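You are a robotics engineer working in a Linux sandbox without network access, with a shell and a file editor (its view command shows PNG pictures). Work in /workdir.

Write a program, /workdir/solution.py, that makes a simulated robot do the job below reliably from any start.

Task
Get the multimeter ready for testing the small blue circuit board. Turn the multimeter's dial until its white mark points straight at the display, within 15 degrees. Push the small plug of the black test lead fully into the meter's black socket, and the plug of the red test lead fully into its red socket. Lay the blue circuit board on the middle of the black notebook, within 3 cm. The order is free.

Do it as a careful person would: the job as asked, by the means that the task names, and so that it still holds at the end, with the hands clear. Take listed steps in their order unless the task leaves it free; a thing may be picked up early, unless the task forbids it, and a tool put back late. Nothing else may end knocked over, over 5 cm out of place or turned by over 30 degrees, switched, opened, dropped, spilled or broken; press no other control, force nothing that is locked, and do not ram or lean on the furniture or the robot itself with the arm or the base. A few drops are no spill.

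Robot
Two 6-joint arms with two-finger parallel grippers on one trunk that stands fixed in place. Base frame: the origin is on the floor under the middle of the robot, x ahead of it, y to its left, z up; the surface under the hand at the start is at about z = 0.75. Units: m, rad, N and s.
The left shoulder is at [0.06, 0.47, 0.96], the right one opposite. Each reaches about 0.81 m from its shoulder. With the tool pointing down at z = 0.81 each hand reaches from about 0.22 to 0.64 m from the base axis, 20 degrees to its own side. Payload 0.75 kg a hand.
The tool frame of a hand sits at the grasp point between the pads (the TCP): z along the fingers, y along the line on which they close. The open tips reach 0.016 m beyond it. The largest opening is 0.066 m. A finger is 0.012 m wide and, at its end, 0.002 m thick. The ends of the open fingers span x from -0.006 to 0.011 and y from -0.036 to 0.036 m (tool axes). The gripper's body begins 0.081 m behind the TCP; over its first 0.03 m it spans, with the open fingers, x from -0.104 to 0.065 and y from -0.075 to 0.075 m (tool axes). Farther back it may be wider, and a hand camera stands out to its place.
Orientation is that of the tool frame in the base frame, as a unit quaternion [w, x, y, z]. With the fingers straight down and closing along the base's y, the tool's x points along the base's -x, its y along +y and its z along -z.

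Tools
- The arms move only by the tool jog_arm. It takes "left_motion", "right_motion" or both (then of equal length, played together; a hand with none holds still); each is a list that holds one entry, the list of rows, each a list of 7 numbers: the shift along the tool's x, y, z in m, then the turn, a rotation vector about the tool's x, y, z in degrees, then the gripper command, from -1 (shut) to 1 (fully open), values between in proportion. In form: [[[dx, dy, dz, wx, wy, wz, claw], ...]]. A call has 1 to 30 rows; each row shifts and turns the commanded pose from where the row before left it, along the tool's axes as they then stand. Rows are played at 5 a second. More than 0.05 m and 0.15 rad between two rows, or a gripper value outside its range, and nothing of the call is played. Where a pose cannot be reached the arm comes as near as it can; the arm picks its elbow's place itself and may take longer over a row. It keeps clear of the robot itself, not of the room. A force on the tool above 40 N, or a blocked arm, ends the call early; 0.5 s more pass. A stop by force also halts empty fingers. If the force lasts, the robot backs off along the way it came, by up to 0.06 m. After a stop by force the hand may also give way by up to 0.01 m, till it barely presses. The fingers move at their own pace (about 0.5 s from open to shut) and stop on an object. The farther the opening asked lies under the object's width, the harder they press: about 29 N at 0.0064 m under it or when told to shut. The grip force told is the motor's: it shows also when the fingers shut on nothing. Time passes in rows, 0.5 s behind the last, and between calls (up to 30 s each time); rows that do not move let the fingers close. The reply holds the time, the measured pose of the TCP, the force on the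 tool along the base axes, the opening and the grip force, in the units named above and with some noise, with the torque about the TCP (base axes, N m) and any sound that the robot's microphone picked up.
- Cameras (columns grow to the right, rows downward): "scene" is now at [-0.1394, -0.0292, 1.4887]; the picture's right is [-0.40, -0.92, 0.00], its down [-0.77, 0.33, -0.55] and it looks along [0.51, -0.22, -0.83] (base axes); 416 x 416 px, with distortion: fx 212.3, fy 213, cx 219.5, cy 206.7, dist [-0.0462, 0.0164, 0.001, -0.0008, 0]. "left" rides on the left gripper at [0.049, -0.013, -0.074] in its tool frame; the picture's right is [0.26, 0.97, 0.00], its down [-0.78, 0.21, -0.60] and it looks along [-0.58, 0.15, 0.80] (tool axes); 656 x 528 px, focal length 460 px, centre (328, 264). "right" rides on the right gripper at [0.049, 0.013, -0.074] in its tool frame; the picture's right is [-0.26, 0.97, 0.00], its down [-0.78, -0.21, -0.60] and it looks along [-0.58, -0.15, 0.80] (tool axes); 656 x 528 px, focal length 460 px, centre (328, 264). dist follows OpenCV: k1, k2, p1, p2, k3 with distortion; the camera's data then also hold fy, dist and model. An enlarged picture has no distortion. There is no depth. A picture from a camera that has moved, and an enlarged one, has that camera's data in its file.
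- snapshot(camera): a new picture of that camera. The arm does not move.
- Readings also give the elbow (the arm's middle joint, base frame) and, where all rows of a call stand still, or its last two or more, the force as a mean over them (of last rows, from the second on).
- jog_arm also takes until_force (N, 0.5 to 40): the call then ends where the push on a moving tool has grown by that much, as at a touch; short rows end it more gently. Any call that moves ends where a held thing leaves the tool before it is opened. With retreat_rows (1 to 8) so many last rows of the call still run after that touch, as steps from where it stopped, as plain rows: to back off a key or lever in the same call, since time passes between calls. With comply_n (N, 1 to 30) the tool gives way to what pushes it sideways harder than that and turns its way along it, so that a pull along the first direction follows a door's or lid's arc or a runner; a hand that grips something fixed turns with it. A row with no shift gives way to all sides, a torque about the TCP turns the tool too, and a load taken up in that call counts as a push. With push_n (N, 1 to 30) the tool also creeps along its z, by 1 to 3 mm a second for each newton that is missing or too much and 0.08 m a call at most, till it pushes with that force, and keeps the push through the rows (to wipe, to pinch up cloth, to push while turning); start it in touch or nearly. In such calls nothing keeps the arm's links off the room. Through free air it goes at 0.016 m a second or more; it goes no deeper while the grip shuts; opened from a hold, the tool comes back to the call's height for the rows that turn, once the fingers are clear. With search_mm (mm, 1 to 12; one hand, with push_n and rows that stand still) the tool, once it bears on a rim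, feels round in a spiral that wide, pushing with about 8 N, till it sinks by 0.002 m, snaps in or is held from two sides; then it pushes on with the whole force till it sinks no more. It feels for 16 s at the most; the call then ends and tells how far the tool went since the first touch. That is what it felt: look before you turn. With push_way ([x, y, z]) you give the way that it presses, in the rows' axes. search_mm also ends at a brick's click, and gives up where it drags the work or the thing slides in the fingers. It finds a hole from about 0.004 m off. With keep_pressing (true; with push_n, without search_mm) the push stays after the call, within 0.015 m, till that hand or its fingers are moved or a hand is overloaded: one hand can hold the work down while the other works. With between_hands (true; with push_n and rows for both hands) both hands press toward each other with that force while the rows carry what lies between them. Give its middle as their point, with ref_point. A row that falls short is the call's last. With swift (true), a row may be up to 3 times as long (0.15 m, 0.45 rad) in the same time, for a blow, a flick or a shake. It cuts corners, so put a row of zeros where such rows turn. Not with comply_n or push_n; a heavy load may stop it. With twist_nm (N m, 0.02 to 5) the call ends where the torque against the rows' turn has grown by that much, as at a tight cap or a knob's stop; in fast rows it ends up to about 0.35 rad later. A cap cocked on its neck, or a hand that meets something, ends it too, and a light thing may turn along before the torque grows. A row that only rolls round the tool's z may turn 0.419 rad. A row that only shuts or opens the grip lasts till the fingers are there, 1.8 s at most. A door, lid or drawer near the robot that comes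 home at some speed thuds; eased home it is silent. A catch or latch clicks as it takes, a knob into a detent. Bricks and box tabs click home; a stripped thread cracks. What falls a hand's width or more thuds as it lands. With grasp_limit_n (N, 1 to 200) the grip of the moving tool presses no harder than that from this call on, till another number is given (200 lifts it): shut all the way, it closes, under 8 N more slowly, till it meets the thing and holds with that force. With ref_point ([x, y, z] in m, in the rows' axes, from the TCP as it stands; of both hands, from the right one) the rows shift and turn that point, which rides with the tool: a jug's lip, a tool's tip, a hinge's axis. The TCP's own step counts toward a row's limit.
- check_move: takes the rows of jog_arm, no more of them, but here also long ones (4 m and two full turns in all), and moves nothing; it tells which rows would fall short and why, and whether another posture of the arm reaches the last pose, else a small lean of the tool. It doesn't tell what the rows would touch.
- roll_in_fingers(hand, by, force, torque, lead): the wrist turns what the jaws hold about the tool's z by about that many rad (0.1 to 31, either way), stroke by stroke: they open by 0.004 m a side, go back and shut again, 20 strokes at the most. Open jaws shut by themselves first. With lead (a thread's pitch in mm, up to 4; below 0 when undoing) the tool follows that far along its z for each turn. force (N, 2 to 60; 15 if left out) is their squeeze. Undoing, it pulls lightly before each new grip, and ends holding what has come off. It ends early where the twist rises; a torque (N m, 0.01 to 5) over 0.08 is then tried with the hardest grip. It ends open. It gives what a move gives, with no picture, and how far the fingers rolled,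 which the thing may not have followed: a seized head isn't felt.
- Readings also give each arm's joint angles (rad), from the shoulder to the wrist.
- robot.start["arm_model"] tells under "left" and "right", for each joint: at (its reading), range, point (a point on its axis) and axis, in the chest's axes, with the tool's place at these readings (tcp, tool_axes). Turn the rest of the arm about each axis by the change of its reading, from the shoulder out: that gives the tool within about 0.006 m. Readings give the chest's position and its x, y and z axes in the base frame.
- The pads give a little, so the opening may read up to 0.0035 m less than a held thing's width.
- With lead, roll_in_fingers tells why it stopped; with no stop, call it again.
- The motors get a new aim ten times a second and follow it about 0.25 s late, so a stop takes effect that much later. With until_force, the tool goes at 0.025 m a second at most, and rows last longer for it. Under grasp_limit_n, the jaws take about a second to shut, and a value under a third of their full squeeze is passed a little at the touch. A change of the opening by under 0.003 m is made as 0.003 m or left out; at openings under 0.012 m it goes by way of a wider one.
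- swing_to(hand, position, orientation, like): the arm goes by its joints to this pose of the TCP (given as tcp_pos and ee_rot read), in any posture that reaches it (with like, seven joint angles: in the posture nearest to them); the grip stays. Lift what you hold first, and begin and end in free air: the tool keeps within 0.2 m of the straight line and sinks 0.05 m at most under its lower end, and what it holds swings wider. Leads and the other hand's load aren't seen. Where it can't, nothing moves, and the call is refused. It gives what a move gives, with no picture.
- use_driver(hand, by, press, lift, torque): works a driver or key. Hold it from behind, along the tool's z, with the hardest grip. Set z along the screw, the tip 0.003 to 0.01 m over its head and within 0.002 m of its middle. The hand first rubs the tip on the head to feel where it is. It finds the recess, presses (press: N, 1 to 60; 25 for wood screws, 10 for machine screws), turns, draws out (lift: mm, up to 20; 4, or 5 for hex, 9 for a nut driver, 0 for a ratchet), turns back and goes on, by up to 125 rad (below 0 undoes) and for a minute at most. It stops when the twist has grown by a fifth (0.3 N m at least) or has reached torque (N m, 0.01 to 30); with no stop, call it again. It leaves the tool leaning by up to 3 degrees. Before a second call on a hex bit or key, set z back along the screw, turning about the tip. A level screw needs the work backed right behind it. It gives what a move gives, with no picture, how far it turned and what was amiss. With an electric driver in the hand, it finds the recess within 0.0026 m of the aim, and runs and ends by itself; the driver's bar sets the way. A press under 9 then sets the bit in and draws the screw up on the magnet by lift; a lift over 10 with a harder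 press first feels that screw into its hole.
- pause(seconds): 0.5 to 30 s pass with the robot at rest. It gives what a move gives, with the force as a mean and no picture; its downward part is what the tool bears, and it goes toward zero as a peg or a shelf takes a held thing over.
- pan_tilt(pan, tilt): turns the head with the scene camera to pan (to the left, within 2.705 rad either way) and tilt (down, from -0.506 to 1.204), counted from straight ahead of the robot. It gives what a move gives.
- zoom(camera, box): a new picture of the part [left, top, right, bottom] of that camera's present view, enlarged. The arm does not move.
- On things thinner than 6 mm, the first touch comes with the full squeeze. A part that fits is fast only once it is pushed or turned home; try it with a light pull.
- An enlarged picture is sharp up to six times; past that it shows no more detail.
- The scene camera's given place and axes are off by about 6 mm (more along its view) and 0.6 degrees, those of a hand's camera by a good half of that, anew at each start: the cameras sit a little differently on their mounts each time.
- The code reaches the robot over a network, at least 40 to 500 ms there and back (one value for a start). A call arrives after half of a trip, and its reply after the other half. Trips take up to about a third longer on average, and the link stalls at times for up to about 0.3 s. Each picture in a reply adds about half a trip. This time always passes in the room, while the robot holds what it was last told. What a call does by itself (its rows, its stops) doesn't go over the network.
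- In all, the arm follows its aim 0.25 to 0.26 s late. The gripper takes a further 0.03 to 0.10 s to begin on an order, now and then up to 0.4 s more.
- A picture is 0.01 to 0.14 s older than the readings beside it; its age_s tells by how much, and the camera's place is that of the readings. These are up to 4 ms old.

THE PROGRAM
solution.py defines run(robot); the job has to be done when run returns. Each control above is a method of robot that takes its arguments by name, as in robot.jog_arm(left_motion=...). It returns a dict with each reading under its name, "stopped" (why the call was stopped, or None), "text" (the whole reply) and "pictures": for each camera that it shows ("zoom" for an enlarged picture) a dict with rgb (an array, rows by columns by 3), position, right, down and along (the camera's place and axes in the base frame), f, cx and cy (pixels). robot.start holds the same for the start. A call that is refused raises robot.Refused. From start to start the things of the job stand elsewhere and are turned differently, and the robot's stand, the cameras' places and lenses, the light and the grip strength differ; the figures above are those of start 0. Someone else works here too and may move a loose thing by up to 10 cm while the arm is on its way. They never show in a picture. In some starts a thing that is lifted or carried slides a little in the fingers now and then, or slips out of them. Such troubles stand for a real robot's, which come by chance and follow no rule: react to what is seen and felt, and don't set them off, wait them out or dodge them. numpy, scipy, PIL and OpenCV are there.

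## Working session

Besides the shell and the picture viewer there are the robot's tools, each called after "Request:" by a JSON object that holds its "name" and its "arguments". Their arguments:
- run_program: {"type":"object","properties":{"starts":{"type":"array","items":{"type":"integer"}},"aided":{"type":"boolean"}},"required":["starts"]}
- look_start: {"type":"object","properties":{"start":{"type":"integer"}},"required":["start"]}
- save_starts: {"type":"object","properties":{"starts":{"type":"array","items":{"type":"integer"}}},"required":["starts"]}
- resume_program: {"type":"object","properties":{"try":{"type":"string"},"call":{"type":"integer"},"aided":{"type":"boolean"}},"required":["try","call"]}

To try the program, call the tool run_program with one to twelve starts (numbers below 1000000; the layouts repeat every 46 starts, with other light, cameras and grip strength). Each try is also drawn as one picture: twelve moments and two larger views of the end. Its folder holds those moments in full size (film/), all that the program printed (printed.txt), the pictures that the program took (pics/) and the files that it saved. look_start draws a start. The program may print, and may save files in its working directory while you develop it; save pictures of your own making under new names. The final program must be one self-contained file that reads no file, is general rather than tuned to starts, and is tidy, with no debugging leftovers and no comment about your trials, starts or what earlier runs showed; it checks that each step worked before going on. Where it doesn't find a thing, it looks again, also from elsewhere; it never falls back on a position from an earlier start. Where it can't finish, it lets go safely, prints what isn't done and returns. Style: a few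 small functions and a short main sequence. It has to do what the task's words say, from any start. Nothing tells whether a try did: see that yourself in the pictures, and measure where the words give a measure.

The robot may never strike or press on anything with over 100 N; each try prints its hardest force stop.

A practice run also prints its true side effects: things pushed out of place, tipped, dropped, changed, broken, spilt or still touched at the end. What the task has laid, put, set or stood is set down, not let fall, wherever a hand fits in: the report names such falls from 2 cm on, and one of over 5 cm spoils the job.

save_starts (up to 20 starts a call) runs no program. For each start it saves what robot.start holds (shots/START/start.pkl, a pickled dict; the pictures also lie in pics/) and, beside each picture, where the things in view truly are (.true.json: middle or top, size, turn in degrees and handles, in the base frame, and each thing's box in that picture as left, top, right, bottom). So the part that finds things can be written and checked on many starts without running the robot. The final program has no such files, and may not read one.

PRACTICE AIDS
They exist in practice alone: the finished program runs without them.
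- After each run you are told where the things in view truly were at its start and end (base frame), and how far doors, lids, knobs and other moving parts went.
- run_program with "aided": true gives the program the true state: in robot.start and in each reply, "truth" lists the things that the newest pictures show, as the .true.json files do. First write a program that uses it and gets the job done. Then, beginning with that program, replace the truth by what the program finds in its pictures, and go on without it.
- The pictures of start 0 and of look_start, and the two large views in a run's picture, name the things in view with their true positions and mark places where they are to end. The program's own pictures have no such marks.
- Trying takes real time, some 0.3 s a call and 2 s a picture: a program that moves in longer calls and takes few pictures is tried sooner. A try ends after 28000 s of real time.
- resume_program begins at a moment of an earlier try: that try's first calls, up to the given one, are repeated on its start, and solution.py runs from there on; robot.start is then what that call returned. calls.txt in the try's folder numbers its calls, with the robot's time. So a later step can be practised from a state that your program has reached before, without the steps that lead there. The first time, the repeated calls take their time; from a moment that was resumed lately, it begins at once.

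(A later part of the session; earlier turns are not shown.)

```bash
cd /workdir && cat dev/geo.py dev/dbg.py dev/meter.py dev/shape.py
```

```text
from contextlib import suppress
from itertools import product

import cv2
import numpy as np
from scipy.ndimage import gaussian_filter1d
from scipy.optimize import least_squares
from scipy.spatial.transform import Rotation

MM = 0.001
DESK = 0.75
UP = np.array([0.0, 0.0, 1.0])
PLATE_EDGE, PLATE_TOP = 0.18, 0.83


class Trouble(Exception):
    """A step went wrong and may be tried again."""


def cheapest(options, lack):
    """Of tuples that begin with a cost, the rest of the cheapest."""
    options = sorted(options, key=lambda option: option[0])
    if not options:
        raise Trouble(lack)
    return options[0][1:]


def frame(origin=(0, 0, 0), axes=np.eye(3)):
    pose = np.eye(4)
    pose[:3, :3], pose[:3, 3] = axes, origin
    return pose


def turn(axis, degrees):
    return frame(axes=Rotation.from_euler(axis, degrees, degrees=True).as_matrix())


def level(origin, yaw=0.0):
    return frame(origin) @ turn("z", yaw)


def heading(pose):
    return np.degrees(np.arctan2(pose[1, 0], pose[0, 0]))


def inverse(pose):
    return np.linalg.inv(pose)


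def apply(pose, points):
    return np.asarray(points, float) @ pose[:3, :3].T + pose[:3, 3]


def nudged(pose, step):
    """The pose shifted by step[:3] and turned by step[3:], in its own axes."""
    return pose @ frame(step[:3], Rotation.from_rotvec(step[3:]).as_matrix())


def step_to(pose, goal):
    change = inverse(pose) @ goal
    return np.r_[change[:3, 3], Rotation.from_matrix(change[:3, :3]).as_rotvec()]


def wrap(degrees):
    return (degrees + 180) % 360 - 180


def norm(vector):
    return np.linalg.norm(vector, axis=-1)


def grid(*spans):
    return np.reshape(np.meshgrid(*[np.linspace(*span) for span in spans]), (len(spans), -1)).T


def raised(pose, height):
    return frame(height * UP) @ pose


def downward(yaw, tilt=0.0):
    """Tool axes with the fingers down, the camera facing along yaw, the tips tilted forward."""
    return turn("z", yaw) @ turn("y", 180 - tilt)


class View:
    """A picture with its camera."""

    def __init__(self, picture, shift=0.0):
        axes = np.column_stack([picture["right"], picture["down"], picture["along"]])
        self.pose = frame(picture["position"] + shift, Rotation.from_matrix(axes).as_matrix())
        self.rgb = np.asarray(picture["rgb"], np.float32)
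        self.f, self.centre = picture["f"], np.array([picture["cx"], picture["cy"]])
        self.size = np.array(self.rgb.shape[1::-1])

    def project(self, points):
        local = apply(inverse(self.pose), points)
        return self.centre + self.f * local[..., :2] / np.maximum(local[..., 2:], MM)

    def on_plane(self, pixels, plane):
        """Where the rays through these pixels meet a frame's plane z = 0, in that frame."""
        camera = inverse(plane) @ self.pose
        flat = (np.asarray(pixels) - self.centre) / self.f
        rays = np.concatenate([flat, np.ones_like(flat[..., :1])], -1) @ camera[:3, :3].T
        return camera[:3, 3] - rays * camera[2, 3] / rays[..., 2:]

    def plan(self, plane, half, pitch, hiders=()):
        """The plane z = 0 of a frame as seen from straight above, and where it is in view."""
        xs, ys = (np.arange(-round(h / pitch), round(h / pitch) + 1) * pitch for h in half)
        points = apply(plane, np.dstack([*np.meshgrid(xs, -ys), np.zeros((len(ys), len(xs)))]))
        pixels = self.project(points).astype(np.float32)
        blur = 0.4 * self.f * pitch / norm(plane[:3, 3] - self.pose[:3, 3])
        source = cv2.GaussianBlur(self.rgb, (0, 0), max(blur, 0.3))
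        image = cv2.remap(source, pixels, None, cv2.INTER_LINEAR, borderMode=cv2.BORDER_REPLICATE)
        free = np.ones(self.size[::-1], np.uint8)
        for part in hiders:
            cv2.fillConvexPoly(free, cv2.convexHull(np.int32(self.project(part))), 0)
        rays = self.pose[:3, 3] - points
        past_plate = points[..., 0] + rays[..., 0] * (PLATE_TOP - points[..., 2]) / rays[..., 2] > PLATE_EDGE
        return image, (cv2.remap(free, pixels, None, cv2.INTER_NEAREST) > 0) & past_plate


def plan_point(image, pixels, pitch):
    """Plan pixels (column, row) as points of the plan's frame."""
    flat = (np.asarray(pixels, float) - (np.array(image.shape[1::-1]) - 1) / 2) * [pitch, -pitch]
    return np.concatenate([flat, np.zeros_like(flat[..., :1])], -1)


def trace(*words):
    print(*words)


def show(pose):
    return f"{np.round(pose[:3, 3] * 1e3, 1)} yaw {heading(pose):.1f} z {np.round(pose[:3, 2], 3)}"


def draw(view, pose, parts, hiders=(), image=None, colour=(0, 255, 0)):
    image = np.ascontiguousarray(np.clip(view.rgb, 0, 255).astype(np.uint8)) if image is None else image
    points, normals = outline(view, pose, parts, hiders)
    for p in view.project(apply(pose, points)):
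        cv2.circle(image, np.int32(p * 8), 10, colour, -1, cv2.LINE_AA, 3)
    return image

FACE_Z = DESK + 26 * MM
FACE_HALF = (34 * MM, 68 * MM)
FACE_PITCH = 0.25 * MM
BAR_TOP = 11 * MM
SOCKETS = {"red": np.array([14, -34, 0.7]) * MM, "black": np.array([14, -48, 0.7]) * MM}
# What is printed on the meter: word, left, right, foot and top in tenths of a mm from the dial's axis.
WORDS = [("Corvitap", -221, -59, 586, 622), ("MX", 151, 221, 587, 621), ("CONT", -40, 41, 232, 254),
         ("20V", -206, -137, 159, 185), ("200", 132, 185, 162, 183), ("2V", -266, -220, 16, 42),
         ("20k", 203, 254, 19, 40), ("OFF", -208, -132, -185, -158), ("DIODE", 132, 211, -181, -162),
         ("250", -273, -211, -337, -310), ("V", -201, -173, -337, -310), ("MAX", -165, -82, -337, -310),
         ("V", -49, -20, -344, -313), ("DIGITAL", -241, -118, -422, -401), ("COM", -54, 35, -476, -450),
         ("MULTIMETER", -282, -74, -460, -437), ("2000", -275, -207, -496, -474), ("COUNT", -196, -82, -496, -474)]


def arc(x, y, radius, first=0, last=360):
    angles = np.radians(np.linspace(first, last, 40))
    return np.column_stack([x + radius * np.cos(angles), y + radius * np.sin(angles)])


def meter_sketch(half, pitch):
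    """A drawing of the meter's face from straight above, in grey."""
    image = np.full((2001, 2001), 160, np.uint8)

    def line(points, grey=200, width=0.75):
        pixels = [np.int32(np.round(np.multiply(points, [10, -10]) + 1000))]
        cv2.polylines(image, pixels, False, grey, round(width * 10)) if width else cv2.fillPoly(image, pixels, grey)

    def box(left, low, right, high):
        return [(left, low), (right, low), (right, high), (left, high), (left, low)]

    line(box(-33.3, -57.8, 33.3, 65.7), 62, 0)
    line(box(-24.5, 36.4, 24.5, 56.3), 160, 0)
    line(box(-29.4, -25.3, 29.4, 30.2))
    line([(20, -32.8), (25.5, -32.8), (25.5, -46.4), (20, -46.4)])
    for first, last in [(121, 193), (77, 103), (-13, 59), (-58, -32)]:
        line(arc(0, 0, 19.7, first, last), 170, 0.6)
    for angle in range(-45, 226, 45):
        line([arc(0, 0, radius, angle)[0] for radius in (17.2, 19)], 200, 1.0)
    for x, y, radius, grey in [(14, -34, 5.1, 100), (14, -34, 2.2, 10), (14, -48, 2.2, 10)]:
        line(arc(x, y, radius), grey, 0)
    for word, left, right, low, high in WORDS:
        text = cv2.putText(np.zeros((200, 1200), np.uint8), word, (20, 150), cv2.FONT_HERSHEY_SIMPLEX, 4, 150, 19)
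        x, y, width, height = cv2.boundingRect(text)
        place = image[1000 - high:1000 - low, 1000 + left:1000 + right]
        place += cv2.resize(text[y:y + height, x:x + width], place.shape[::-1], interpolation=cv2.INTER_AREA)
    above = View(dict(rgb=np.dstack([image] * 3), position=UP, right=[1, 0, 0], down=[0, -1, 0], along=-UP,
                      f=10000, cx=1000, cy=1000))
    return above.plan(np.eye(4), half, pitch)[0]


def detail(image, pitch, size):
    """Log brightness without what is wider than size."""
    grey = np.log(image.mean(-1) + 25)
    return grey - cv2.GaussianBlur(grey, (0, 0), size / pitch)


def subpixel_peak(scores):
    _, top, _, (x, y) = cv2.minMaxLoc(scores)
    if not (0 < x < scores.shape[1] - 1 and 0 < y < scores.shape[0] - 1):
        return 0.0, np.zeros(2)
    cuts = np.array([scores[y, x - 1:x + 2], scores[y - 1:y + 2, x]])
    bend = np.minimum(cuts[:, 0] - 2 * cuts[:, 1] + cuts[:, 2], -1e-6)
    return top, [x, y] + (cuts[:, 0] - cuts[:, 2]) / (2 * bend) - (len(scores) - 1) / 2


class Face:
    """The meter's face as a pattern of patches by which its pose is found in a picture."""

    PATCH = 16

    def __init__(self):
        self.pattern = detail(meter_sketch(FACE_HALF, FACE_PITCH), FACE_PITCH, 2 * MM)
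        spots = plan_point(self.pattern, np.dstack(np.indices(self.pattern.shape)[::-1]), FACE_PITCH) / MM
        mask = (norm(spots) > 20) & (abs(spots[..., 0]) < 30.5) & (abs(spots[..., 1] - 4) < 58)
        corners = cv2.goodFeaturesToTrack(self.pattern, 120, 0.02, 12, mask=np.uint8(mask), blockSize=13)
        self.corners = np.int32(corners[:, 0])

    def matches(self, view, pose, reach):
        """Points of the face and the pixels at which the view shows them."""
        pad = round(reach / FACE_PITCH) + self.PATCH
        image, seen = view.plan(pose, np.add(FACE_HALF, pad * FACE_PITCH), FACE_PITCH)
        now = detail(image, FACE_PITCH, 2 * MM)
        pairs = []
        for corner in self.corners:
            x, y = corner
            patch = cv2.getRectSubPix(self.pattern, (2 * self.PATCH + 1,) * 2, (float(x), float(y)))
            window = now[y:y + 2 * pad + 1, x:x + 2 * pad + 1]
            score, shift = subpixel_peak(cv2.matchTemplate(window, patch, cv2.TM_CCOEFF_NORMED))
            if score > 0.62 and seen[int(y + pad + shift[1]), int(x + pad + shift[0])]:
                pairs.append([corner, corner + shift])
        points = plan_point(self.pattern, np.reshape(pairs, (-1, 2, 2)), FACE_PITCH)
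        return points[:, 0], view.project(apply(pose, points[:, 1]))

    def track(self, view, pose, reaches=(6 * MM, 3 * MM, 1.5 * MM, 1 * MM)):
        """The face's pose in the view, from a guess, and the number of patches that agree."""
        guess, agree = pose, 0
        for reach in reaches:
            points, pixels = self.matches(view, pose, reach)
            if len(points) < 5:
                return guess, 0
            scale = norm(pose[:3, 3] - view.pose[:3, 3]) / view.f

            def misses(step):
                moved = nudged(pose, step)
                prior = step_to(guess, moved) / [0.1, 0.1, 0.1, 0.3, 0.3, 0.3]
                return np.r_[(view.project(apply(moved, points)) - pixels).ravel() * scale / (reach / 6), prior]

            fit = least_squares(misses, np.zeros(6), loss="cauchy", x_scale=[1, 1, 1, 20, 20, 20])
            pose = nudged(pose, fit.x)
            agree = np.sum(norm(view.project(apply(pose, points)) - pixels) * scale < 0.35 * MM)
        return pose, agree


def spot_meter(view, guess, reach, yaws, heights=(0,)):
    """Score and pose of the best likeness of the meter's face within reach of a guess."""
    def features(image):
        return np.tanh(4 * detail(cv2.GaussianBlur(image, (0, 0), 0.8), MM, 3 * MM))

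    template, found = features(meter_sketch((0.05, 0.08), MM))[15:-15, 18:-18], []
    template -= template.mean()
    energy = np.sum(template ** 2)
    for plane in (raised(guess, height) for height in heights):
        image, seen = view.plan(plane, (reach + 0.075,) * 2, MM)
        image = features(image) * seen
        for yaw in yaws:
            matrix = cv2.getRotationMatrix2D((np.array(image.shape) - 1) / 2, -float(yaw), 1)
            turned = cv2.warpAffine(image, matrix, image.shape)
            spread = cv2.boxFilter(turned ** 2, -1, template.shape[::-1], normalize=False)[65:-65, 32:-32]
            scores = cv2.matchTemplate(turned, template, cv2.TM_CCORR) / np.sqrt((spread + 0.1 * energy) * energy)
            _, score, _, pixel = cv2.minMaxLoc(scores)
            found.append((score, plane @ turn("z", yaw) @ frame(plan_point(scores, pixel, MM))))
    return max(found, key=lambda entry: entry[0])


def mark_direction(view, meter):
    """The yaw of the dial's white mark in the meter's frame, or None where it does not show."""
    yaws = np.arange(360)
    spots = grid((9 * MM, 14.5 * MM, 12), (-2 * MM, 2 * MM, 3), (BAR_TOP, BAR_TOP, 1))
    pixels = np.float32([view.project(apply(meter @ turn("z", yaw), spots)) for yaw in yaws])
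    shade = cv2.remap(np.log(view.rgb.min(-1) + 25), pixels, None, cv2.INTER_LINEAR).reshape(-1, 3, 12)
    stripe = np.percentile(shade[:, 1] - np.maximum(shade[:, 0], shade[:, 2]), 25, axis=1)
    stripe = gaussian_filter1d(stripe, 2, mode="wrap")
    trace("mark", np.argmax(stripe), round(stripe.max(), 2))
    return np.argmax(stripe) if stripe.max() > 0.15 else None


def ring(radius, level, axis=2, lift=0.0):
    """A circle round the z axis (or, raised by lift, round the x axis), given in mm."""
    x, y = arc(0, 0, radius, 0, 351).T
    points = [x, y, 0 * x + level] if axis == 2 else [0 * x + level, x, y + lift]
    return np.column_stack(points) * MM


def finger_parts(width):
    """The two fingers as convex point sets in the tool's frame."""
    half = width / MM / 2 + 1
    slices = [(-2.3, 7.9, 2.0, 16), (-11.0, 17.9, 18.0, -29)]
    finger = np.array([[x, half + y, z] for front, back, thick, z in slices
                       for x in (front, back) for y in (0, thick)]) * MM
    return [finger * [1, -1, 1], finger]


def finger_edges(width):
    """Points along the fingers' edges, from their tips to the gripper's body."""
    shares = np.r_[0:0.3:6j, 0.5:2.1:6j][:, None, None]
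    return np.vstack([*np.vstack([part[:4] + shares * (part[4:] - part[:4]) for part in finger_parts(width)])])


def hull_of(view, points):
    pixels = view.project(points)
    order = cv2.convexHull(np.float32(pixels), returnPoints=False).ravel()
    return np.r_[order, order[0]], pixels


def covered(view, parts, pixels, margin=0.0):
    """Which pixels lie within the outline of one of the convex parts."""
    inside = np.zeros(pixels.shape[:-1], bool)
    for part in parts:
        order, corners = hull_of(view, part)
        edges = np.diff(corners[order], axis=0)
        normals = edges[:, ::-1] * [1, -1] / (norm(edges)[:, None] + 1e-9)
        inside |= (pixels @ normals.T - np.sum(corners[order[:-1]] * normals, 1)).max(-1) < margin
    return inside


def outline(view, pose, parts, hiders=(), count=60):
    """Points of a body that form its outline in a view, and the outward normals there."""
    placed = [apply(pose, part) for part in parts]
    points, normals = [], []
    for k, part in enumerate(parts):
        order, corners = hull_of(view, placed[k])
        edges = np.diff(corners[order], axis=0)
        lengths = np.r_[0, np.cumsum(norm(edges))]
        stations = (np.arange(count) + 0.5) / count * lengths[-1]
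        edge = edges[np.searchsorted(lengths, stations) - 1]
        on = np.column_stack([np.interp(stations, lengths, column) for column in part[order].T])
        pixels = view.project(apply(pose, on))
        free = ~covered(view, placed[:k] + placed[k + 1:], pixels, 1) & ~covered(view, hiders, pixels, 3)
        free &= ((pixels > 2) & (pixels < view.size - 3)).all(1)
        points.append(on[free])
        normals.append((edge[:, ::-1] * [1, -1] / norm(edge)[:, None])[free])
    return np.vstack(points), np.vstack(normals)


def edges_near(shade, pixels, normals, reach):
    """How far along each normal the shade falls off most steeply, and by how much."""
    along = np.linspace(-reach, reach, 41)
    spots = np.float32(pixels[:, None] + normals[:, None] * along[:, None])
    profile = cv2.remap(shade, spots, None, cv2.INTER_LINEAR, borderMode=cv2.BORDER_REPLICATE)
    fall = -gaussian_filter1d(profile, 1.5, order=1, mode="nearest") * 3.8
    peak = np.argmax(fall * np.exp(-0.5 * (along / reach) ** 2), 1).clip(1, 39)
    low, top, high = (fall[range(len(peak)), peak + k] for k in (-1, 0, 1))
    fine = np.clip((low - high) / (2 * np.minimum(low - 2 * top + high, -1e-6)), -1, 1)
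    return along[peak] + fine * reach / 20, np.clip(top, 0, None)


def fit_outline(view, shade, guess, parts, spread, reaches, hiders=()):
    """Moves a body from its guessed pose, by about `spread` at most, till its outline lies on the
    edges of `shade` (1 on the body, 0 off it). Gives the pose and the share of outline that fits."""
    pose = guess
    scale = view.f / norm(apply(guess, parts[0][0]) - view.pose[:3, 3])
    for reach in np.multiply(reaches, scale):
        points, normals = outline(view, pose, parts, hiders)
        if len(points) < 10:
            return guess, 0.0
        pixels = view.project(apply(pose, points))
        smooth = cv2.GaussianBlur(shade, (0, 0), max(0.6, reach / 20))
        shifts, strength = edges_near(smooth, pixels, normals, max(reach, 5))
        weight = np.clip(strength / 0.25 - 0.3, 0, 1)

        def off(step):
            return np.sum((view.project(apply(nudged(pose, step), points)) - pixels) * normals, 1) - shifts

        def misses(step):
            soft = np.arcsinh(off(step) / (reach / 8)) * weight
            return np.r_[soft, step_to(guess, nudged(pose, step)) / spread]

        step = least_squares(misses, np.zeros(6), x_scale=np.array(spread), max_nfev=15).x
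        fits = np.mean((abs(off(step)) < max(0.25 * MM * scale, 1.2)) * weight)
        pose = nudged(pose, step)
    return pose, fits
```

```bash
cd /workdir && cat dev/plug.py dev/held.py
```

```text
def block(length, width, height):
    return grid((-length / 2, length / 2, 2), (-width / 2, width / 2, 2), (0, height, 2)) * MM


PLUG = [np.vstack([ring(4.5, 0), ring(4.5, 14.55), ring(4.1, 14.95)]),
        np.vstack([ring(3.87, 2, 0, 10.5), ring(3.53, 12.1, 0, 10.5), ring(2.33, 18.1, 0, 10.5)])]
BOARD = [block(42, 32, 2)]
NOTEBOOK = [block(155, 210, 13)]
COVER = DESK + 13 * MM
STANCES = [np.eye(4), frame([0, 0, 4.5 * MM]) @ turn("x", 90), frame([0, 0, 4.5 * MM]) @ turn("x", -90)]


def shade_of(rgb, colour):
    """1 where a picture has the colour, 0 where it has not."""
    red, green, blue = np.moveaxis(cv2.GaussianBlur(rgb, (0, 0), 0.6) + 12, -1, 0)
    redness = np.clip(((red - green) / (red + green) - 0.13) / 0.2, 0, 1)
    blueness = np.clip(((blue - red) / (blue + red) - 0.05) / 0.15, 0, 1) * np.clip((blue - green) / 15, 0, 1)
    brightness = red / np.percentile(red, 85)
    return {"red": redness, "blue": blueness,
            "black": np.clip((0.62 - brightness) / 0.3, 0, 1) * (1 - redness),
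            "dark": np.clip((0.85 - brightness) / 0.3, 0, 1) * (1 - redness) * (1 - blueness)}[colour]


def spot_body(view, colour, guess, parts, turns, reach, pitch, hiders=()):
    """Score and pose of the best likeness of a body's silhouette within reach of a guess."""
    plane = frame(guess[:3, 3])
    shadows = [[view.on_plane(view.project(apply(guess @ turned, part)), plane)[:, :2] for part in parts]
               for turned in turns]
    side = int(max(abs(shadow).max() for shadow in sum(shadows, [])) / pitch) + 6
    image, seen = view.plan(plane, (reach + side * pitch,) * 2, pitch, hiders)
    shade = np.where(seen, shade_of(image, colour), 0.4).astype(np.float32)
    found = []
    for turned, shadow in zip(turns, shadows):
        mask = np.zeros((2 * side + 1,) * 2, np.uint8)
        for points in shadow:
            cv2.fillConvexPoly(mask, cv2.convexHull(np.int32((points * [1, -1] / pitch + side) * 16)), 1, shift=4)
        rim = cv2.dilate(mask, cv2.getStructuringElement(cv2.MORPH_ELLIPSE, (11, 11))) - mask
        scores = cv2.matchTemplate(shade, np.float32(mask / mask.sum() - rim / rim.sum()), cv2.TM_CCORR)
        _, score, _, pixel = cv2.minMaxLoc(scores)
        found.append((score, frame(plan_point(scores, pixel, pitch)) @ guess @ turned))
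    return max(found, key=lambda entry: entry[0])


def yawed(step, last=360, stances=STANCES[:1]):
    return [turn("z", yaw) @ stance for yaw in range(0, last, step) for stance in stances]


def plug_likenesses(view, colour, hiders=()):
    """What looks like a plug in a wide view of the desk, as scores and poses."""
    plane = frame([0.34, 0, DESK + 8 * MM])
    image, seen = view.plan(plane, (0.2, 0.4), MM, hiders)
    shade = shade_of(image, colour) * seen
    blobs = cv2.GaussianBlur(shade, (0, 0), 3.5) - cv2.GaussianBlur(shade, (0, 0), 14)
    rows, columns = np.nonzero((blobs == cv2.dilate(blobs, np.ones((15, 15)))) & (blobs > 0.25))
    places = apply(plane, plan_point(image, np.column_stack([columns, rows]), MM)) - 8 * MM * UP
    return [spot_body(view, colour, frame(place), PLUG, yawed(20), 12 * MM, 0.7 * MM, hiders) for place in places]


def edge_field(view, point):
    """Strength and doubled direction of a picture's edges, faint ones too, and the pixels a mm at a point."""
    scale = MM * view.f / norm(point - view.pose[:3, 3])
    smooth = cv2.GaussianBlur(np.sqrt(view.rgb + 4), (0, 0), max(0.1 * scale, 0.8))
    down, right = np.gradient(smooth * scale, axis=(0, 1))
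    field = np.sum((right + 1j * down) ** 2, -1)
    field /= cv2.GaussianBlur(abs(field), (0, 0), 0.3 * scale) + 1.0
    return np.float32(np.dstack([field.real, field.imag])), scale


def edges_of(view, pose, layers):
    """Points and doubled normals of a body's outlines. A layer is a list of parts and what may hide them."""
    points, normals = (np.vstack(each) for each in zip(*[outline(view, pose, *layer) for layer in layers]))
    return points, np.column_stack([normals[:, 0] ** 2 - normals[:, 1] ** 2, 2 * normals[:, 0] * normals[:, 1]])


def fit_edges(view, guess, layers, spread):
    """The mean edge strength and the pose, near a guess, at which a body's outlines lie best along edges."""
    (field, scale), random = edge_field(view, guess[:3, 3]), np.random.default_rng(0)
    mean, cover = np.zeros(6), np.diag(np.square(spread))
    for blur in np.geomspace(0.4, 0.05, 9):
        points, doubled = edges_of(view, nudged(guess, mean), layers)
        if len(points) < 30:
            return 0.0, guess
        steps = random.multivariate_normal(mean, cover, 3000)
        moved = points @ Rotation.from_rotvec(-steps[:, 3:]).as_matrix() + steps[:, None, :3]
        pixels = np.float32(view.project(apply(guess, moved)))
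        found = cv2.remap(cv2.GaussianBlur(field, (0, 0), blur * scale), pixels, None, cv2.INTER_LINEAR)
        scores = np.mean(np.sum(found * doubled, -1), 1)
        best = steps[np.argsort(0.004 * norm(steps / spread) ** 2 - scores)[:60]]
        mean, cover = best.mean(0), 1.5 * np.cov(best.T)
    return scores.max(), nudged(guess, mean)


PIN = np.vstack([ring(1.9, 0), ring(1.9, -11)])
CAP = [ring(4.1, 14.95), ring(4.5, 14.55)]
NECK = np.array([0, 0, 11 * MM])


def plug_layers(parts, hiders):
    return [([part - NECK for part in parts], hiders)] + [([rim - NECK], (), 40) for rim in CAP]


def fit_plug(view, guess, parts, hiders, spread):
    """A score and the plug's pose by its outline and its cap's rims, whatever lies behind it."""
    score, pose = fit_edges(view, guess @ frame(NECK), plug_layers(parts, hiders), np.array(spread))
    return score, pose @ frame(-NECK)


def resting(yaw, roll):
    """The pose of a plug that rests on the plane z = 0, rolled about its lead."""
    pose = turn("z", yaw) @ turn("x", roll)
    return frame(-apply(pose, NECK) * [1, 1, 0] - apply(pose, PLUG[0])[:, 2].min() * UP) @ pose


def search_plug(view, colour, guesses, reach, hiders):
    """Shifts each guess by up to `reach` to where the edges by the plug's colour are most like it,
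    and fits the best ones. Gives scores and poses."""
    field, scale = edge_field(view, guesses[0][:3, 3])
    near = cv2.dilate(shade_of(view.rgb, colour), np.ones((int(2 * scale) | 1,) * 2))
    near *= ~covered(view, hiders, np.dstack(np.indices(near.shape)[::-1]), scale / 2)
    field = cv2.GaussianBlur(field * near[..., None], (0, 0), 0.4 * scale)
    shifts = grid(*[(-reach, reach, int(reach / (0.3 * MM)))] * 2) * scale / MM
    found = []
    for guess in guesses:
        neck = guess @ frame(NECK)
        points, doubled = edges_of(view, neck, plug_layers(PLUG, ()))
        pixels = np.float32(view.project(apply(neck, points[::2])) + shifts[:, None])
        scores = np.mean(np.sum(cv2.remap(field, pixels, None, cv2.INTER_LINEAR) * doubled[::2], -1), 1)
        way = view.on_plane(view.project(neck[:3, 3]) + shifts[np.argmax(scores)], frame(neck[:3, 3]))
        found.append((scores.max(), frame(way) @ guess))
    found = sorted(found, key=lambda entry: -entry[0])[:4]
    return [fit_plug(view, pose, PLUG, hiders, [MM, MM, MM, 0.12, 0.12, 0.08]) for _, pose in found]
```

```bash
cd /workdir && cat dev/arm.py dev/bench.py
```

```text
JOINTS = [0, 1, 3, 4, 5, 6]
OPENING = 66 * MM
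REACH = 0.59
TIP = np.array([2.8, 0.0, 16.0]) * MM
WRIST = np.array([0.0, 0.0, -0.2])
WIGGLE = np.array([0, 0, 0, 0, 0, 0.025])
FRICTION = np.array([2, 19.5, 4.5, 0, 0, 0]) * 0.001
STIFFNESS = np.array([43, 265, 227, 10, 37, 10.4])
HAND = np.vstack([grid((-0.104, 0.065, 9), (-0.075, 0.075, 8), (-0.081, -0.16, 3)),
                  grid((0.03, 0.07, 3), (-0.03, 0.03, 3), (-0.058, 0, 1))])


def gap(points, blocks):
    """How near points come to any of the blocks (pose, half sizes); below zero inside one."""
    beyond = np.array([abs(apply(inverse(block), points)) - half for block, half in blocks])
    return np.min(norm(np.maximum(beyond, 0)) + np.minimum(beyond.max(-1), 0))


class Arm:
    """One arm. `aim` holds its commanded joint angles, `q` the measured ones; with `offsets`
    added these give `pose`, where the tool truly is."""

    def __init__(self, robot, name):
        self.robot, self.name = robot, name
        model = robot.start["arm_model"][name]
        chest = frame(robot.start["chest position"], np.transpose(robot.start["chest axes"]))
        self.zero = np.array(model["at"])[JOINTS]
        self.limits = np.array(model["range"])[JOINTS]
        self.points = apply(chest, np.array(model["point"])[JOINTS])
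        axes = np.array(model["axis"])[JOINTS] @ chest[:3, :3].T
        self.axes = axes / norm(axes)[:, None]
        self.tool = chest @ frame(model["tcp"], Rotation.from_matrix(np.transpose(model["tool_axes"])).as_matrix())
        self.shoulder, self.sense = self.points[1], np.sign(self.axes[0, 2])
        self.offsets, self.mount, self.calibrated = np.zeros(6), np.zeros(3), False
        self.sag = np.array([0, -11, 2, 0, -4, -5]) * 0.001
        self.claw, self.gripped_at, self.snapped = 1.0, None, False
        self.read(robot.start)
        self.aim = self.q
        self.lens = View(robot.start["pictures"][name])
        self.lens.pose = inverse(self.forward(self.q)[0]) @ self.lens.pose

    def read(self, reply):
        w, x, y, z = reply[self.name + "_ee_rot"]
        self.q = np.array(reply[self.name + "_joint angles"])[JOINTS]
        self.refine(frame(reply[self.name + "_tcp_pos"], Rotation.from_quat([x, y, z, w]).as_matrix()))
        self.width = reply[self.name + "_width"]
        self.snapped |= "snap" in reply.get("text", "")
        self.reply = reply
        trace("HEARD", [l for l in reply.get("text", "").split("\n") if "heard" in l]) if "heard" in reply.get("text", "") else 0
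        self.force = np.array(reply[self.name + "_ft_force"])  # dbg

    def refine(self, told):
        """Brings the measured joint angles into line with a reading of the tool's pose."""
        pose, jacobian = self.forward(self.q)
        weights = np.array([4, 4, 4, 0.7, 0.7, 0.7]) * 3
        system = np.vstack([jacobian * weights[:, None], np.eye(6)])
        self.q = self.q + np.linalg.lstsq(system, np.r_[step_to(pose, told) * weights, np.zeros(6)], rcond=None)[0]

    def forward(self, q):
        """The tool's pose at these joint angles, and the Jacobian in the tool's axes."""
        pose, axes, points = np.eye(4), [], []
        for axis, point, angle in zip(self.axes, self.points, q - self.zero):
            axes.append(pose[:3, :3] @ axis)
            points.append(apply(pose, point))
            rotation = cv2.Rodrigues(axis * angle)[0]
            pose = pose @ frame(point - rotation @ point, rotation)
        pose = pose @ self.tool
        shifts = np.cross(axes, pose[:3, 3] - points)
        return pose, np.hstack([shifts @ pose[:3, :3], np.array(axes) @ pose[:3, :3]]).T

    def pose_at(self, q):
        return self.forward(q + self.offsets)[0]

    @property
    def pose(self):
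        return self.pose_at(self.q)

    @property
    def fingers(self):
        return [apply(self.pose, part) for part in finger_parts(self.width)]

    def bearing(self, point):
        out = point - self.shoulder
        return np.degrees(np.arctan2(out[1], out[0]))

    def slack(self, pose):
        """How much farther out the wrist could be."""
        return REACH - norm(apply(pose, WRIST) - self.shoulder)

    def strain(self, pose):
        """A cost for working with a stretched arm."""
        return max(1 - self.slack(pose) / 0.08, 0) ** 2

    def joints_for(self, goal, near=None):
        """Elbow-up joint readings for a pose, or None where it is out of reach."""
        if self.slack(goal) < -6 * MM:
            return None
        bearing = self.bearing(apply(goal, WRIST))
        q = np.radians([bearing * self.sense, 30, 70, 0, 75, wrap(bearing + 180 - heading(goal)) * self.sense])
        q = q if near is None else near + self.offsets
        for _ in range(30):
            pose, jacobian = self.forward(q)
            miss = step_to(pose, goal)
            if norm(miss) < 1e-5:
                q = q - self.offsets
                inside = (q > self.limits[:, 0] + 0.03) & (q < self.limits[:, 1] - 0.03)
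                return q if inside.all() and q[4] > 0.25 else None
            q = q + np.clip(np.linalg.solve(jacobian, miss), -0.3, 0.3)
        return None

    def reaches(self, pose, blocks, room=0.012):
        return self.slack(pose) > 0 and self.clearance(pose, blocks) > room and self.joints_for(pose) is not None

    def clearance(self, pose, blocks):
        """How near the hand's body and the forearm come to a block."""
        spread = grid((-0.04, 0.04, 2), (-0.04, 0.04, 2), (-0.04, 0, 1))
        forearm = np.linspace(apply(pose, WRIST), self.shoulder + 0.15 * UP, 12)[:, None] + spread
        return gap(np.vstack([apply(pose, HAND), *forearm]), blocks)

    def play(self, aims):
        """Sends joint angles as rows of steps, and tells whether all were played."""
        rows = []
        for aim in aims:
            step = step_to(self.forward(self.aim)[0], self.forward(aim)[0])
            for part in np.linspace(self.aim, aim, int(max(norm(step[:3]) / 0.04, norm(step[3:]) / 0.135)) + 2)[1:]:
                step = step_to(self.forward(self.aim)[0], self.forward(part)[0])
                rows.append([*step[:3].tolist(), *np.degrees(step[3:]).tolist(), float(self.claw)])
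                self.aim = part
        for first in range(0, len(rows), 30):
            self.read(self.robot.jog_arm(**{self.name + "_motion": [rows[first:first + 30]]}))
            if self.reply["stopped"]:
                trace("STOP", self.name, self.force, round(self.slack(self.pose), 3), self.reply["stopped"])
                self.aim = self.q
                return False
        return True

    def move(self, aims):
        """A stop is trouble, except near the end with a stretched arm, whose friction reads as a force."""
        if not self.play(aims):
            if self.slack(self.pose) > 0.07 or norm(self.pose[:3, 3] - self.pose_at(aims[-1])[:3, 3]) > 0.03:
                raise Trouble(f"the {self.name} arm was stopped: {self.reply['stopped']}")

    def solve(self, goal, near=None):
        q = self.joints_for(goal, near)
        if q is None:
            raise Trouble(f"a place is out of the {self.name} arm's reach")
        return q

    def between(self, start, end):
        """Joint angles from one set to another, with the tool on a straight line where it can be."""
        places = np.linspace(self.pose_at(start)[:3, 3], self.pose_at(end)[:3, 3], 11)
        path = np.linspace(start, end, 11)
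        straight = [self.joints_for(frame(place, self.pose_at(q)[:3, :3]), q) for q, place in zip(path, places)]
        return list(path if any(q is None for q in straight) else straight)[1:]

    def lifted(self, q, height):
        """Joint angles with the tool raised to a height: straight up, or else by the shoulder alone."""
        pose = self.pose_at(q)
        rise = max(height - pose[2, 3], 0)
        straight = self.joints_for(raised(pose, rise), q)
        return q - np.eye(6)[1] * rise / norm((pose[:3, 3] - self.shoulder)[:2]) if straight is None else straight

    def follow(self, path, pace=1.0):
        """Runs along a path through free air and comes to rest."""
        path = np.vstack([self.aim, path + self.sag])
        poses = [self.forward(q)[0] for q in path]
        steps = np.array([step_to(a, b) for a, b in zip(poses, poses[1:])])
        lengths = np.max([norm(steps[:, :3]) / 0.035, norm(steps[:, 3:]) / 0.13,
                          abs(np.diff(path, axis=0)[:, :3]).max(1) / 0.07], 0)
        stations = np.r_[0, np.cumsum(lengths)] / pace
        rows = np.linspace(0, stations[-1], int(stations[-1]) + 2)[1:]
        self.move([*np.column_stack([np.interp(rows, stations, angles) for angles in path.T]), *[path[-1]] * 3])
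        self.aim = self.q + self.sag + np.clip(self.aim - self.q - self.sag, -FRICTION - 0.008, FRICTION + 0.008)
        self.sag[3:] = (self.aim - self.q)[3:]

    def travel(self, goal, blocks, pace=1.0):
        """Goes to a pose by the lowest way that keeps the hand and what it holds off the blocks."""
        end, below = self.solve(goal), np.vstack([finger_edges(self.width), TIP + [0, 0, 0.01]])
        for height in DESK + np.array([0.06, 0.09, 0.13, 0.2]):
            up, over = self.lifted(self.q, height), self.lifted(end, height)
            across = self.between(up, over)
            poses = [self.pose_at(q) for q in across[:-1]]
            if min(min(self.clearance(pose, blocks), gap(apply(pose, below), blocks)) for pose in poses) > 12 * MM:
                break
        trace("  travel", self.name, round(height, 2), show(goal))
        self.follow(self.between(self.q, up) + across + self.between(over, end), pace)

    def rise(self, height):
        self.follow(self.between(self.q, self.lifted(self.q, self.pose[2, 3] + height + 8 * MM)), 0.4)

    def turn_joints(self, change):
        """A short exact move, in which each sticky joint's command leads it by its friction. The last
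        rows roll the tool to and fro, as the motors take no notice of a very small step."""
        before, jacobian = self.q, self.forward(self.q)[1]
        lead = self.aim - self.q
        edge = self.sag + FRICTION * np.sign(change)
        start = self.q + np.where((abs(lead - edge) > FRICTION / 3) & (change != 0), edge, lead)
        aims = np.linspace(start, start + change, int(norm(jacobian[:3] @ change) / 0.008) + 2)
        self.move([*aims, aims[-1] + WIGGLE, aims[-1]])
        moved = (self.q - before) * np.sign(change) > 0.002
        self.sag += 0.5 * moved * np.clip(self.aim - self.q - edge, -0.005, 0.005)
        self.sag[3:] = (self.aim - self.q)[3:]

    def glide(self, goal):
        self.turn_joints(self.solve(goal, self.q) - self.q)
        trace("   glide", np.round((apply(self.pose, TIP) - apply(goal, TIP)) * 1e3, 1), np.round((self.aim - self.q) * 1e3, 1))

    def nudge(self, point, target):
        """Brings a point of the tool to a target near by, with the shoulder and the smooth wrist joints."""
        miss = target - apply(self.pose, point)
        joints = [1, 3, 4] if abs(miss[2]) > 0.7 * MM else [3, 4]
        rates = np.array([apply(self.pose_at(self.q + 0.001 * np.eye(6)[k]), point) - apply(self.pose, point) for k in joints])
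        self.turn_joints(np.linalg.lstsq(rates.T / 0.001, miss, rcond=None)[0] @ np.eye(6)[joints])
        trace("   nudge", np.round(miss * 1e3, 1), np.round((apply(self.pose, point) - target) * 1e3, 1), np.round((self.aim - self.q) * 1e3, 1))

    def settle(self, goal, tolerance=MM, point=TIP):
        if norm(step_to(self.pose, goal) / [0.008, 0.008, 0.008, 0.04, 0.04, 0.04]) > 1:
            self.glide(goal)
        for _ in range(4):
            if norm((apply(self.pose, point) - apply(goal, point)) * [1, 1, 0.5]) < tolerance:
                break
            self.nudge(point, apply(goal, point))

    def press(self, point, newtons, aims):
        """Plays joint angles with so much added that a point of the tool pushes down with a force."""
        pose, jacobian = self.forward(self.q)
        force = -newtons * pose[2, :3]
        return self.play(aims + np.r_[force, np.cross(point, force)] @ jacobian / STIFFNESS)

    def relax(self):
        self.play([self.q + self.sag] * 2)

    def grip(self, width):
        self.claw = np.clip(2 * width / OPENING - 1, -1, 1)
        self.gripped_at = self.pose
        self.play([self.aim] * 3)

    def release(self, width):
        """Opens to a width, draws the fingers up and clear, and opens them fully."""
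        self.grip(width)
        self.rise(0.03)
        self.grip(OPENING)

    def look(self, point=None, zoom=1.0):
        """A picture from the hand's camera, whole or enlarged round a point."""
        if point is None:
            picture = self.robot.snapshot(camera=self.name)["pictures"][self.name]
        else:
            half = self.lens.size / zoom / 2
            middle = self.lens.project(apply(inverse(self.pose), point) - self.mount)
            middle = np.clip(middle, half, self.lens.size - half)
            corners = np.int32([*(middle - half), *(middle + half)]).tolist()
            picture = self.robot.zoom(camera=self.name, box=corners)["pictures"]["zoom"]
        view = View(picture)
        self.refine(view.pose @ inverse(self.lens.pose))
        view.pose = self.pose @ frame(self.mount) @ self.lens.pose
        return view

    def viewpoints(self, target, blocks, distance, slant=28):
        """Reachable poses that show a target beside the fingertips, the steepest first."""
        ray = turn("y", -slant)[:3, 2]
        found = []
        for lean, spin in product((-20, -5, 10, 25), (0, 55, -55, 110, -110)):
            axes = frame(target) @ downward(self.bearing(target), lean) @ turn("z", spin)
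            for stretch in (1, 1.3, 1.6):
                pose = axes @ frame(-self.lens.pose[:3, 3] - ray * distance * stretch)
                if gap(apply(pose, np.vstack(finger_parts(OPENING))), blocks) > 0.03 and self.reaches(pose, blocks, 0.03):
                    found.append((axes[2, :3] @ ray + 0.001 * abs(spin) + self.strain(pose) / 5 + (stretch - 1) / 5, pose))
                    break
        return [pose for flatness, pose in sorted(found, key=lambda entry: entry[0]) if flatness < -0.4]

    def fit_mount(self, views):
        """Finds the camera's shift on its mount from the open fingertips in several pictures."""
        bright = np.log(np.max([view.rgb.mean(-1) for view in views], 0) + 25)
        tips = [np.vstack([part[:4], (part[:4] + part[4:]) / 2]) for part in finger_parts(OPENING)]
        roots = [np.vstack([0.55 * part[:4] + 0.45 * part[4:], part[4:]]) for part in finger_parts(OPENING)]
        fits = [fit_outline(self.lens, -bright, frame(start), tips, [0.01] * 3 + [0.001] * 3,
                            np.array([6, 4, 2, 1, 1]) * MM, roots)
                for start in np.array([[0, 0, 0], [0, -4, 0], [0, 4, 0], [-4, 0, 0], [4, 0, 0]]) * MM]
        self.mount = -max(fits, key=lambda fit: fit[1])[0][:3, 3]
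        trace("mount", self.name, np.round(self.mount * 1e3, 1), np.round([f[1] for f in fits], 2))

    def fit_offsets(self, sights, meter):
        """Fits the joints' offsets so that all sights (q, meter from the camera's mount) show one
        level meter near the given one. Gives that meter."""
        def misses(x):
            pose = meter @ level([*x[6:8], 0], np.degrees(x[8]))
            steps = [step_to(pose, self.forward(q + x[:6])[0] @ frame(self.mount) @ seen) for q, seen in sights]
            prior = x / [0.03, 0.01, 0.015, 0.05, 0.05, 0.05, 0.008, 0.008, 1]
            return np.r_[np.ravel(np.divide(steps, [0.7 * MM] * 3 + [0.006] * 3)), prior]

        fit = least_squares(misses, np.r_[self.offsets, np.zeros(3)], loss="soft_l1", f_scale=2, x_scale=0.01)
        trace("offsets", np.round(fit.x * 1e3, 1), np.round(abs(fit.fun[:-9]).reshape(-1, 6).max(1), 1))
        self.offsets = fit.x[:6]
        return meter @ level([*fit.x[6:8], 0], np.degrees(fit.x[8])), abs(fit.fun).max()


def overhead(robot):
    """The desk from the head's camera, stitched into one view from straight above."""
    robot.pan_tilt(pan=0.0, tilt=0.98)
    whole = View(robot.snapshot(camera="scene")["pictures"]["scene"])
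    plane, half = frame([0.5, 0, DESK]), (0.4, 0.6)
    mosaic = whole.plan(plane, half, MM)[0]
    for x, y, angle in [(0.58, -0.05, 0.27), (0.33, 0.14, 0.21), (0.33, -0.14, 0.21)]:
        middle = whole.project([x, y, DESK])
        corners = np.int32([*(middle - angle * whole.f), *(middle + angle * whole.f)]).tolist()
        image, seen = View(robot.zoom(camera="scene", box=corners)["pictures"]["zoom"]).plan(plane, half, MM)
        mosaic[seen] = image[seen]
    x, y, z = apply(inverse(plane), whole.pose[:3, 3]) / MM
    return View(dict(rgb=mosaic, position=whole.pose[:3, 3], right=[1, 0, 0], down=[0, -1, 0], along=[0, 0, -1],
                     f=z, cx=half[0] / MM + x, cy=half[1] / MM - y))


def tall_things(view):
    """Blocks round the dark things on the desk that are too wide to be the notebook."""
    plane, pitch = frame([0.57, 0, DESK]), 5 * MM
    image, _ = view.plan(plane, (0.32, 0.58), pitch)
    disc = cv2.getStructuringElement(cv2.MORPH_ELLIPSE, (37, 37))
    dark = cv2.morphologyEx(np.uint8(shade_of(image, "black") > 0.5), cv2.MORPH_OPEN, disc)
    blocks = []
    for left, top, width, height, _ in cv2.connectedComponentsWithStats(dark)[2][1:]:
        middle = apply(plane, plan_point(image, (left + width / 2, top + height / 2), pitch))
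        blocks.append((frame(middle), np.array([width * pitch / 2, height * pitch / 2, 0.4])))
    return blocks


class Bench:
    """The two arms and what is known of the desk."""

    def __init__(self, robot):
        self.robot = robot
        self.arms = [Arm(robot, "left"), Arm(robot, "right")]
        self.pattern = Face()
        self.desk, self.meter, self.tall, self.seated, self.tries = None, None, [], {}, 0
        self.in_doubt = True

    @property
    def blocks(self):
        blocks = [(frame([0, 0, DESK - 1]), np.array([2, 2, 1.01])),
                  (frame([PLATE_EDGE - 0.5, 0, DESK]), np.array([0.5, 0.7, PLATE_TOP - DESK]))]
        if self.meter is not None:
            blocks += [(self.meter @ frame([0, 4 * MM, -0.05]), np.array([0.034, 0.063, 0.05])),
                       (self.meter @ frame([0, -0.015, 0]), np.array([0.016, 0.035, 0.012]))]
            blocks += [(self.meter @ place @ frame([7 * MM, 0, 0]), np.array([12, 5, 15]) * MM)
                       for place in self.seated.values()]
        return blocks + self.tall

    def park(self, arm):
        side = np.sign(arm.shoulder[1])
        home = frame([0.25, 0.32 * side, 1.0]) @ downward(-45 * side)
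        if norm(arm.pose[:3, 3] - home[:3, 3]) > 0.03:
            arm.travel(home, self.blocks)

    def let_go(self):
        """Sets down what a hand holds where it was taken, and lifts the hands clear."""
        for arm in self.arms:
            with suppress(Trouble):
                if arm.claw == -1 and arm.width > 3 * MM and norm(arm.pose[:3, 3] - arm.gripped_at[:3, 3]) > 5 * MM:
                    arm.travel(raised(arm.gripped_at, 0.015), self.blocks, 0.7)
                    arm.glide(arm.gripped_at)
            with suppress(Trouble):
                if arm.claw < 1:
                    arm.release(arm.width + 0.01)
        self.in_doubt = True

    def survey(self):
        """Takes both arms out of the way and looks at the desk from above."""
        for arm in self.arms:
            self.park(arm)
        self.desk = overhead(self.robot)
        self.tall = tall_things(self.desk)
        keep("survey", self.desk)
        return self.desk

    def views(self):
        """Pictures of the desk with what hides it: from the head, then from the hands along the near edge."""
        yield self.survey(), ()
        for y in (0.04, 0.13, 0.22, 0.31, -0.04, -0.13, -0.22, -0.31):
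            arm = self.face(np.array([0.23, y, DESK]), 0.24, 18)
            yield arm.look(), arm.fingers

    def find_meter(self):
        for view, _ in self.views():
            score, meter = spot_meter(view, frame([0.4, 0, FACE_Z]), 0.22, range(0, 360, 5))
            trace("meter", round(score, 2), show(meter), [(np.round(b[:2, 3] - h[:2], 2), np.round(b[:2, 3] + h[:2], 2)) for b, h in self.tall])
            if score > 0.32:
                self.meter, self.in_doubt = meter, False
                return
        raise Trouble("the multimeter was not found")

    def sight(self, view):
        """The meter's pose in a hand's view, or None."""
        pose, agree = self.pattern.track(view, self.meter)
        if agree < 15:
            likeness = spot_meter(view, self.meter, 0.04, range(-12, 13, 4), (-0.014, 0, 0.014))[1]
            pose, agree = max((pose, agree), self.pattern.track(view, likeness), key=lambda found: found[1])
        trace("sight", agree, show(pose))
        keep("sight", view, T=pose, n=agree)
        return pose if agree >= 11 else None

    def take(self, arm):
        """Clears the desk for one arm; at its first use, measures its errors on the multimeter."""
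        self.park(self.arms[arm is self.arms[0]])
        if arm.calibrated or self.meter is None:
            return
        arm.grip(OPENING)
        arm.offsets, arm.mount = np.zeros(6), np.zeros(3)
        poses = arm.viewpoints(self.meter[:3, 3], self.blocks, 0.18)
        joints, unlike = np.array([arm.joints_for(pose) for pose in poses]), np.full(len(poses), np.inf)
        anchor, sights, views = level([*self.meter[:2, 3], FACE_Z], heading(self.meter)), [], []
        while len(sights) < 4:
            if len(views) >= min(len(poses), len(sights) + 3):
                raise Trouble("the multimeter is not where it was seen")
            arm.travel(poses[np.argmax(unlike)], self.blocks)
            unlike = np.minimum(unlike, norm((joints - joints[np.argmax(unlike)]) * [1, 1, 1, 1, 1, 0.5]))
            views.append(arm.look())
            seen = self.sight(views[-1])
            if seen is not None:
                sights.append((arm.q, inverse(arm.pose) @ seen))
                self.meter = arm.fit_offsets(sights, anchor)[0]
        arm.fit_mount(views)
        self.meter, worst = arm.fit_offsets(sights, anchor)
        if worst > 10:
            raise Trouble("the sights of the multimeter do not agree")
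        arm.calibrated = True

    def face(self, point, distance, slant=28, arms=None):
        """Brings the nearer hand's camera over a point, and gives that arm."""
        for arm in arms or sorted(self.arms, key=lambda arm: norm(arm.shoulder - point)):
            if arm.viewpoints(point, self.blocks, distance, slant):
                self.take(arm)
                arm.travel(arm.viewpoints(point, self.blocks, distance, slant)[0], self.blocks)
                return arm
        raise Trouble("a place is out of both cameras' reach")

    def see_meter(self, arm, point=None, zoom=1.0):
        """Measures the multimeter anew from where the hand is, and gives the picture."""
        view = arm.look(point, zoom)
        seen = self.sight(view)
        if seen is None:
            raise Trouble("the multimeter is not where it was seen")
        self.meter = seen
        return view

    def free_places(self):
        """Points of the desk before the robot with nothing near them."""
        plane = frame([0.35, 0, DESK])
        image, seen = self.desk.plan(plane, (0.15, 0.25), 2 * MM)
        colour = np.log(image + 20) - np.median(np.log(image + 20), (0, 1))
        bare = seen & (colour.mean(-1) > -0.5) & (np.ptp(colour, axis=-1) < 0.25)
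        room = cv2.distanceTransform(np.uint8(bare), cv2.DIST_L2, 3) * 2 * MM
        return [apply(plane, plan_point(image, (column, row), 2 * MM))
                for column, row in product(range(35, 121, 15), range(20, 231, 15)) if room[row, column] > 0.02]
```

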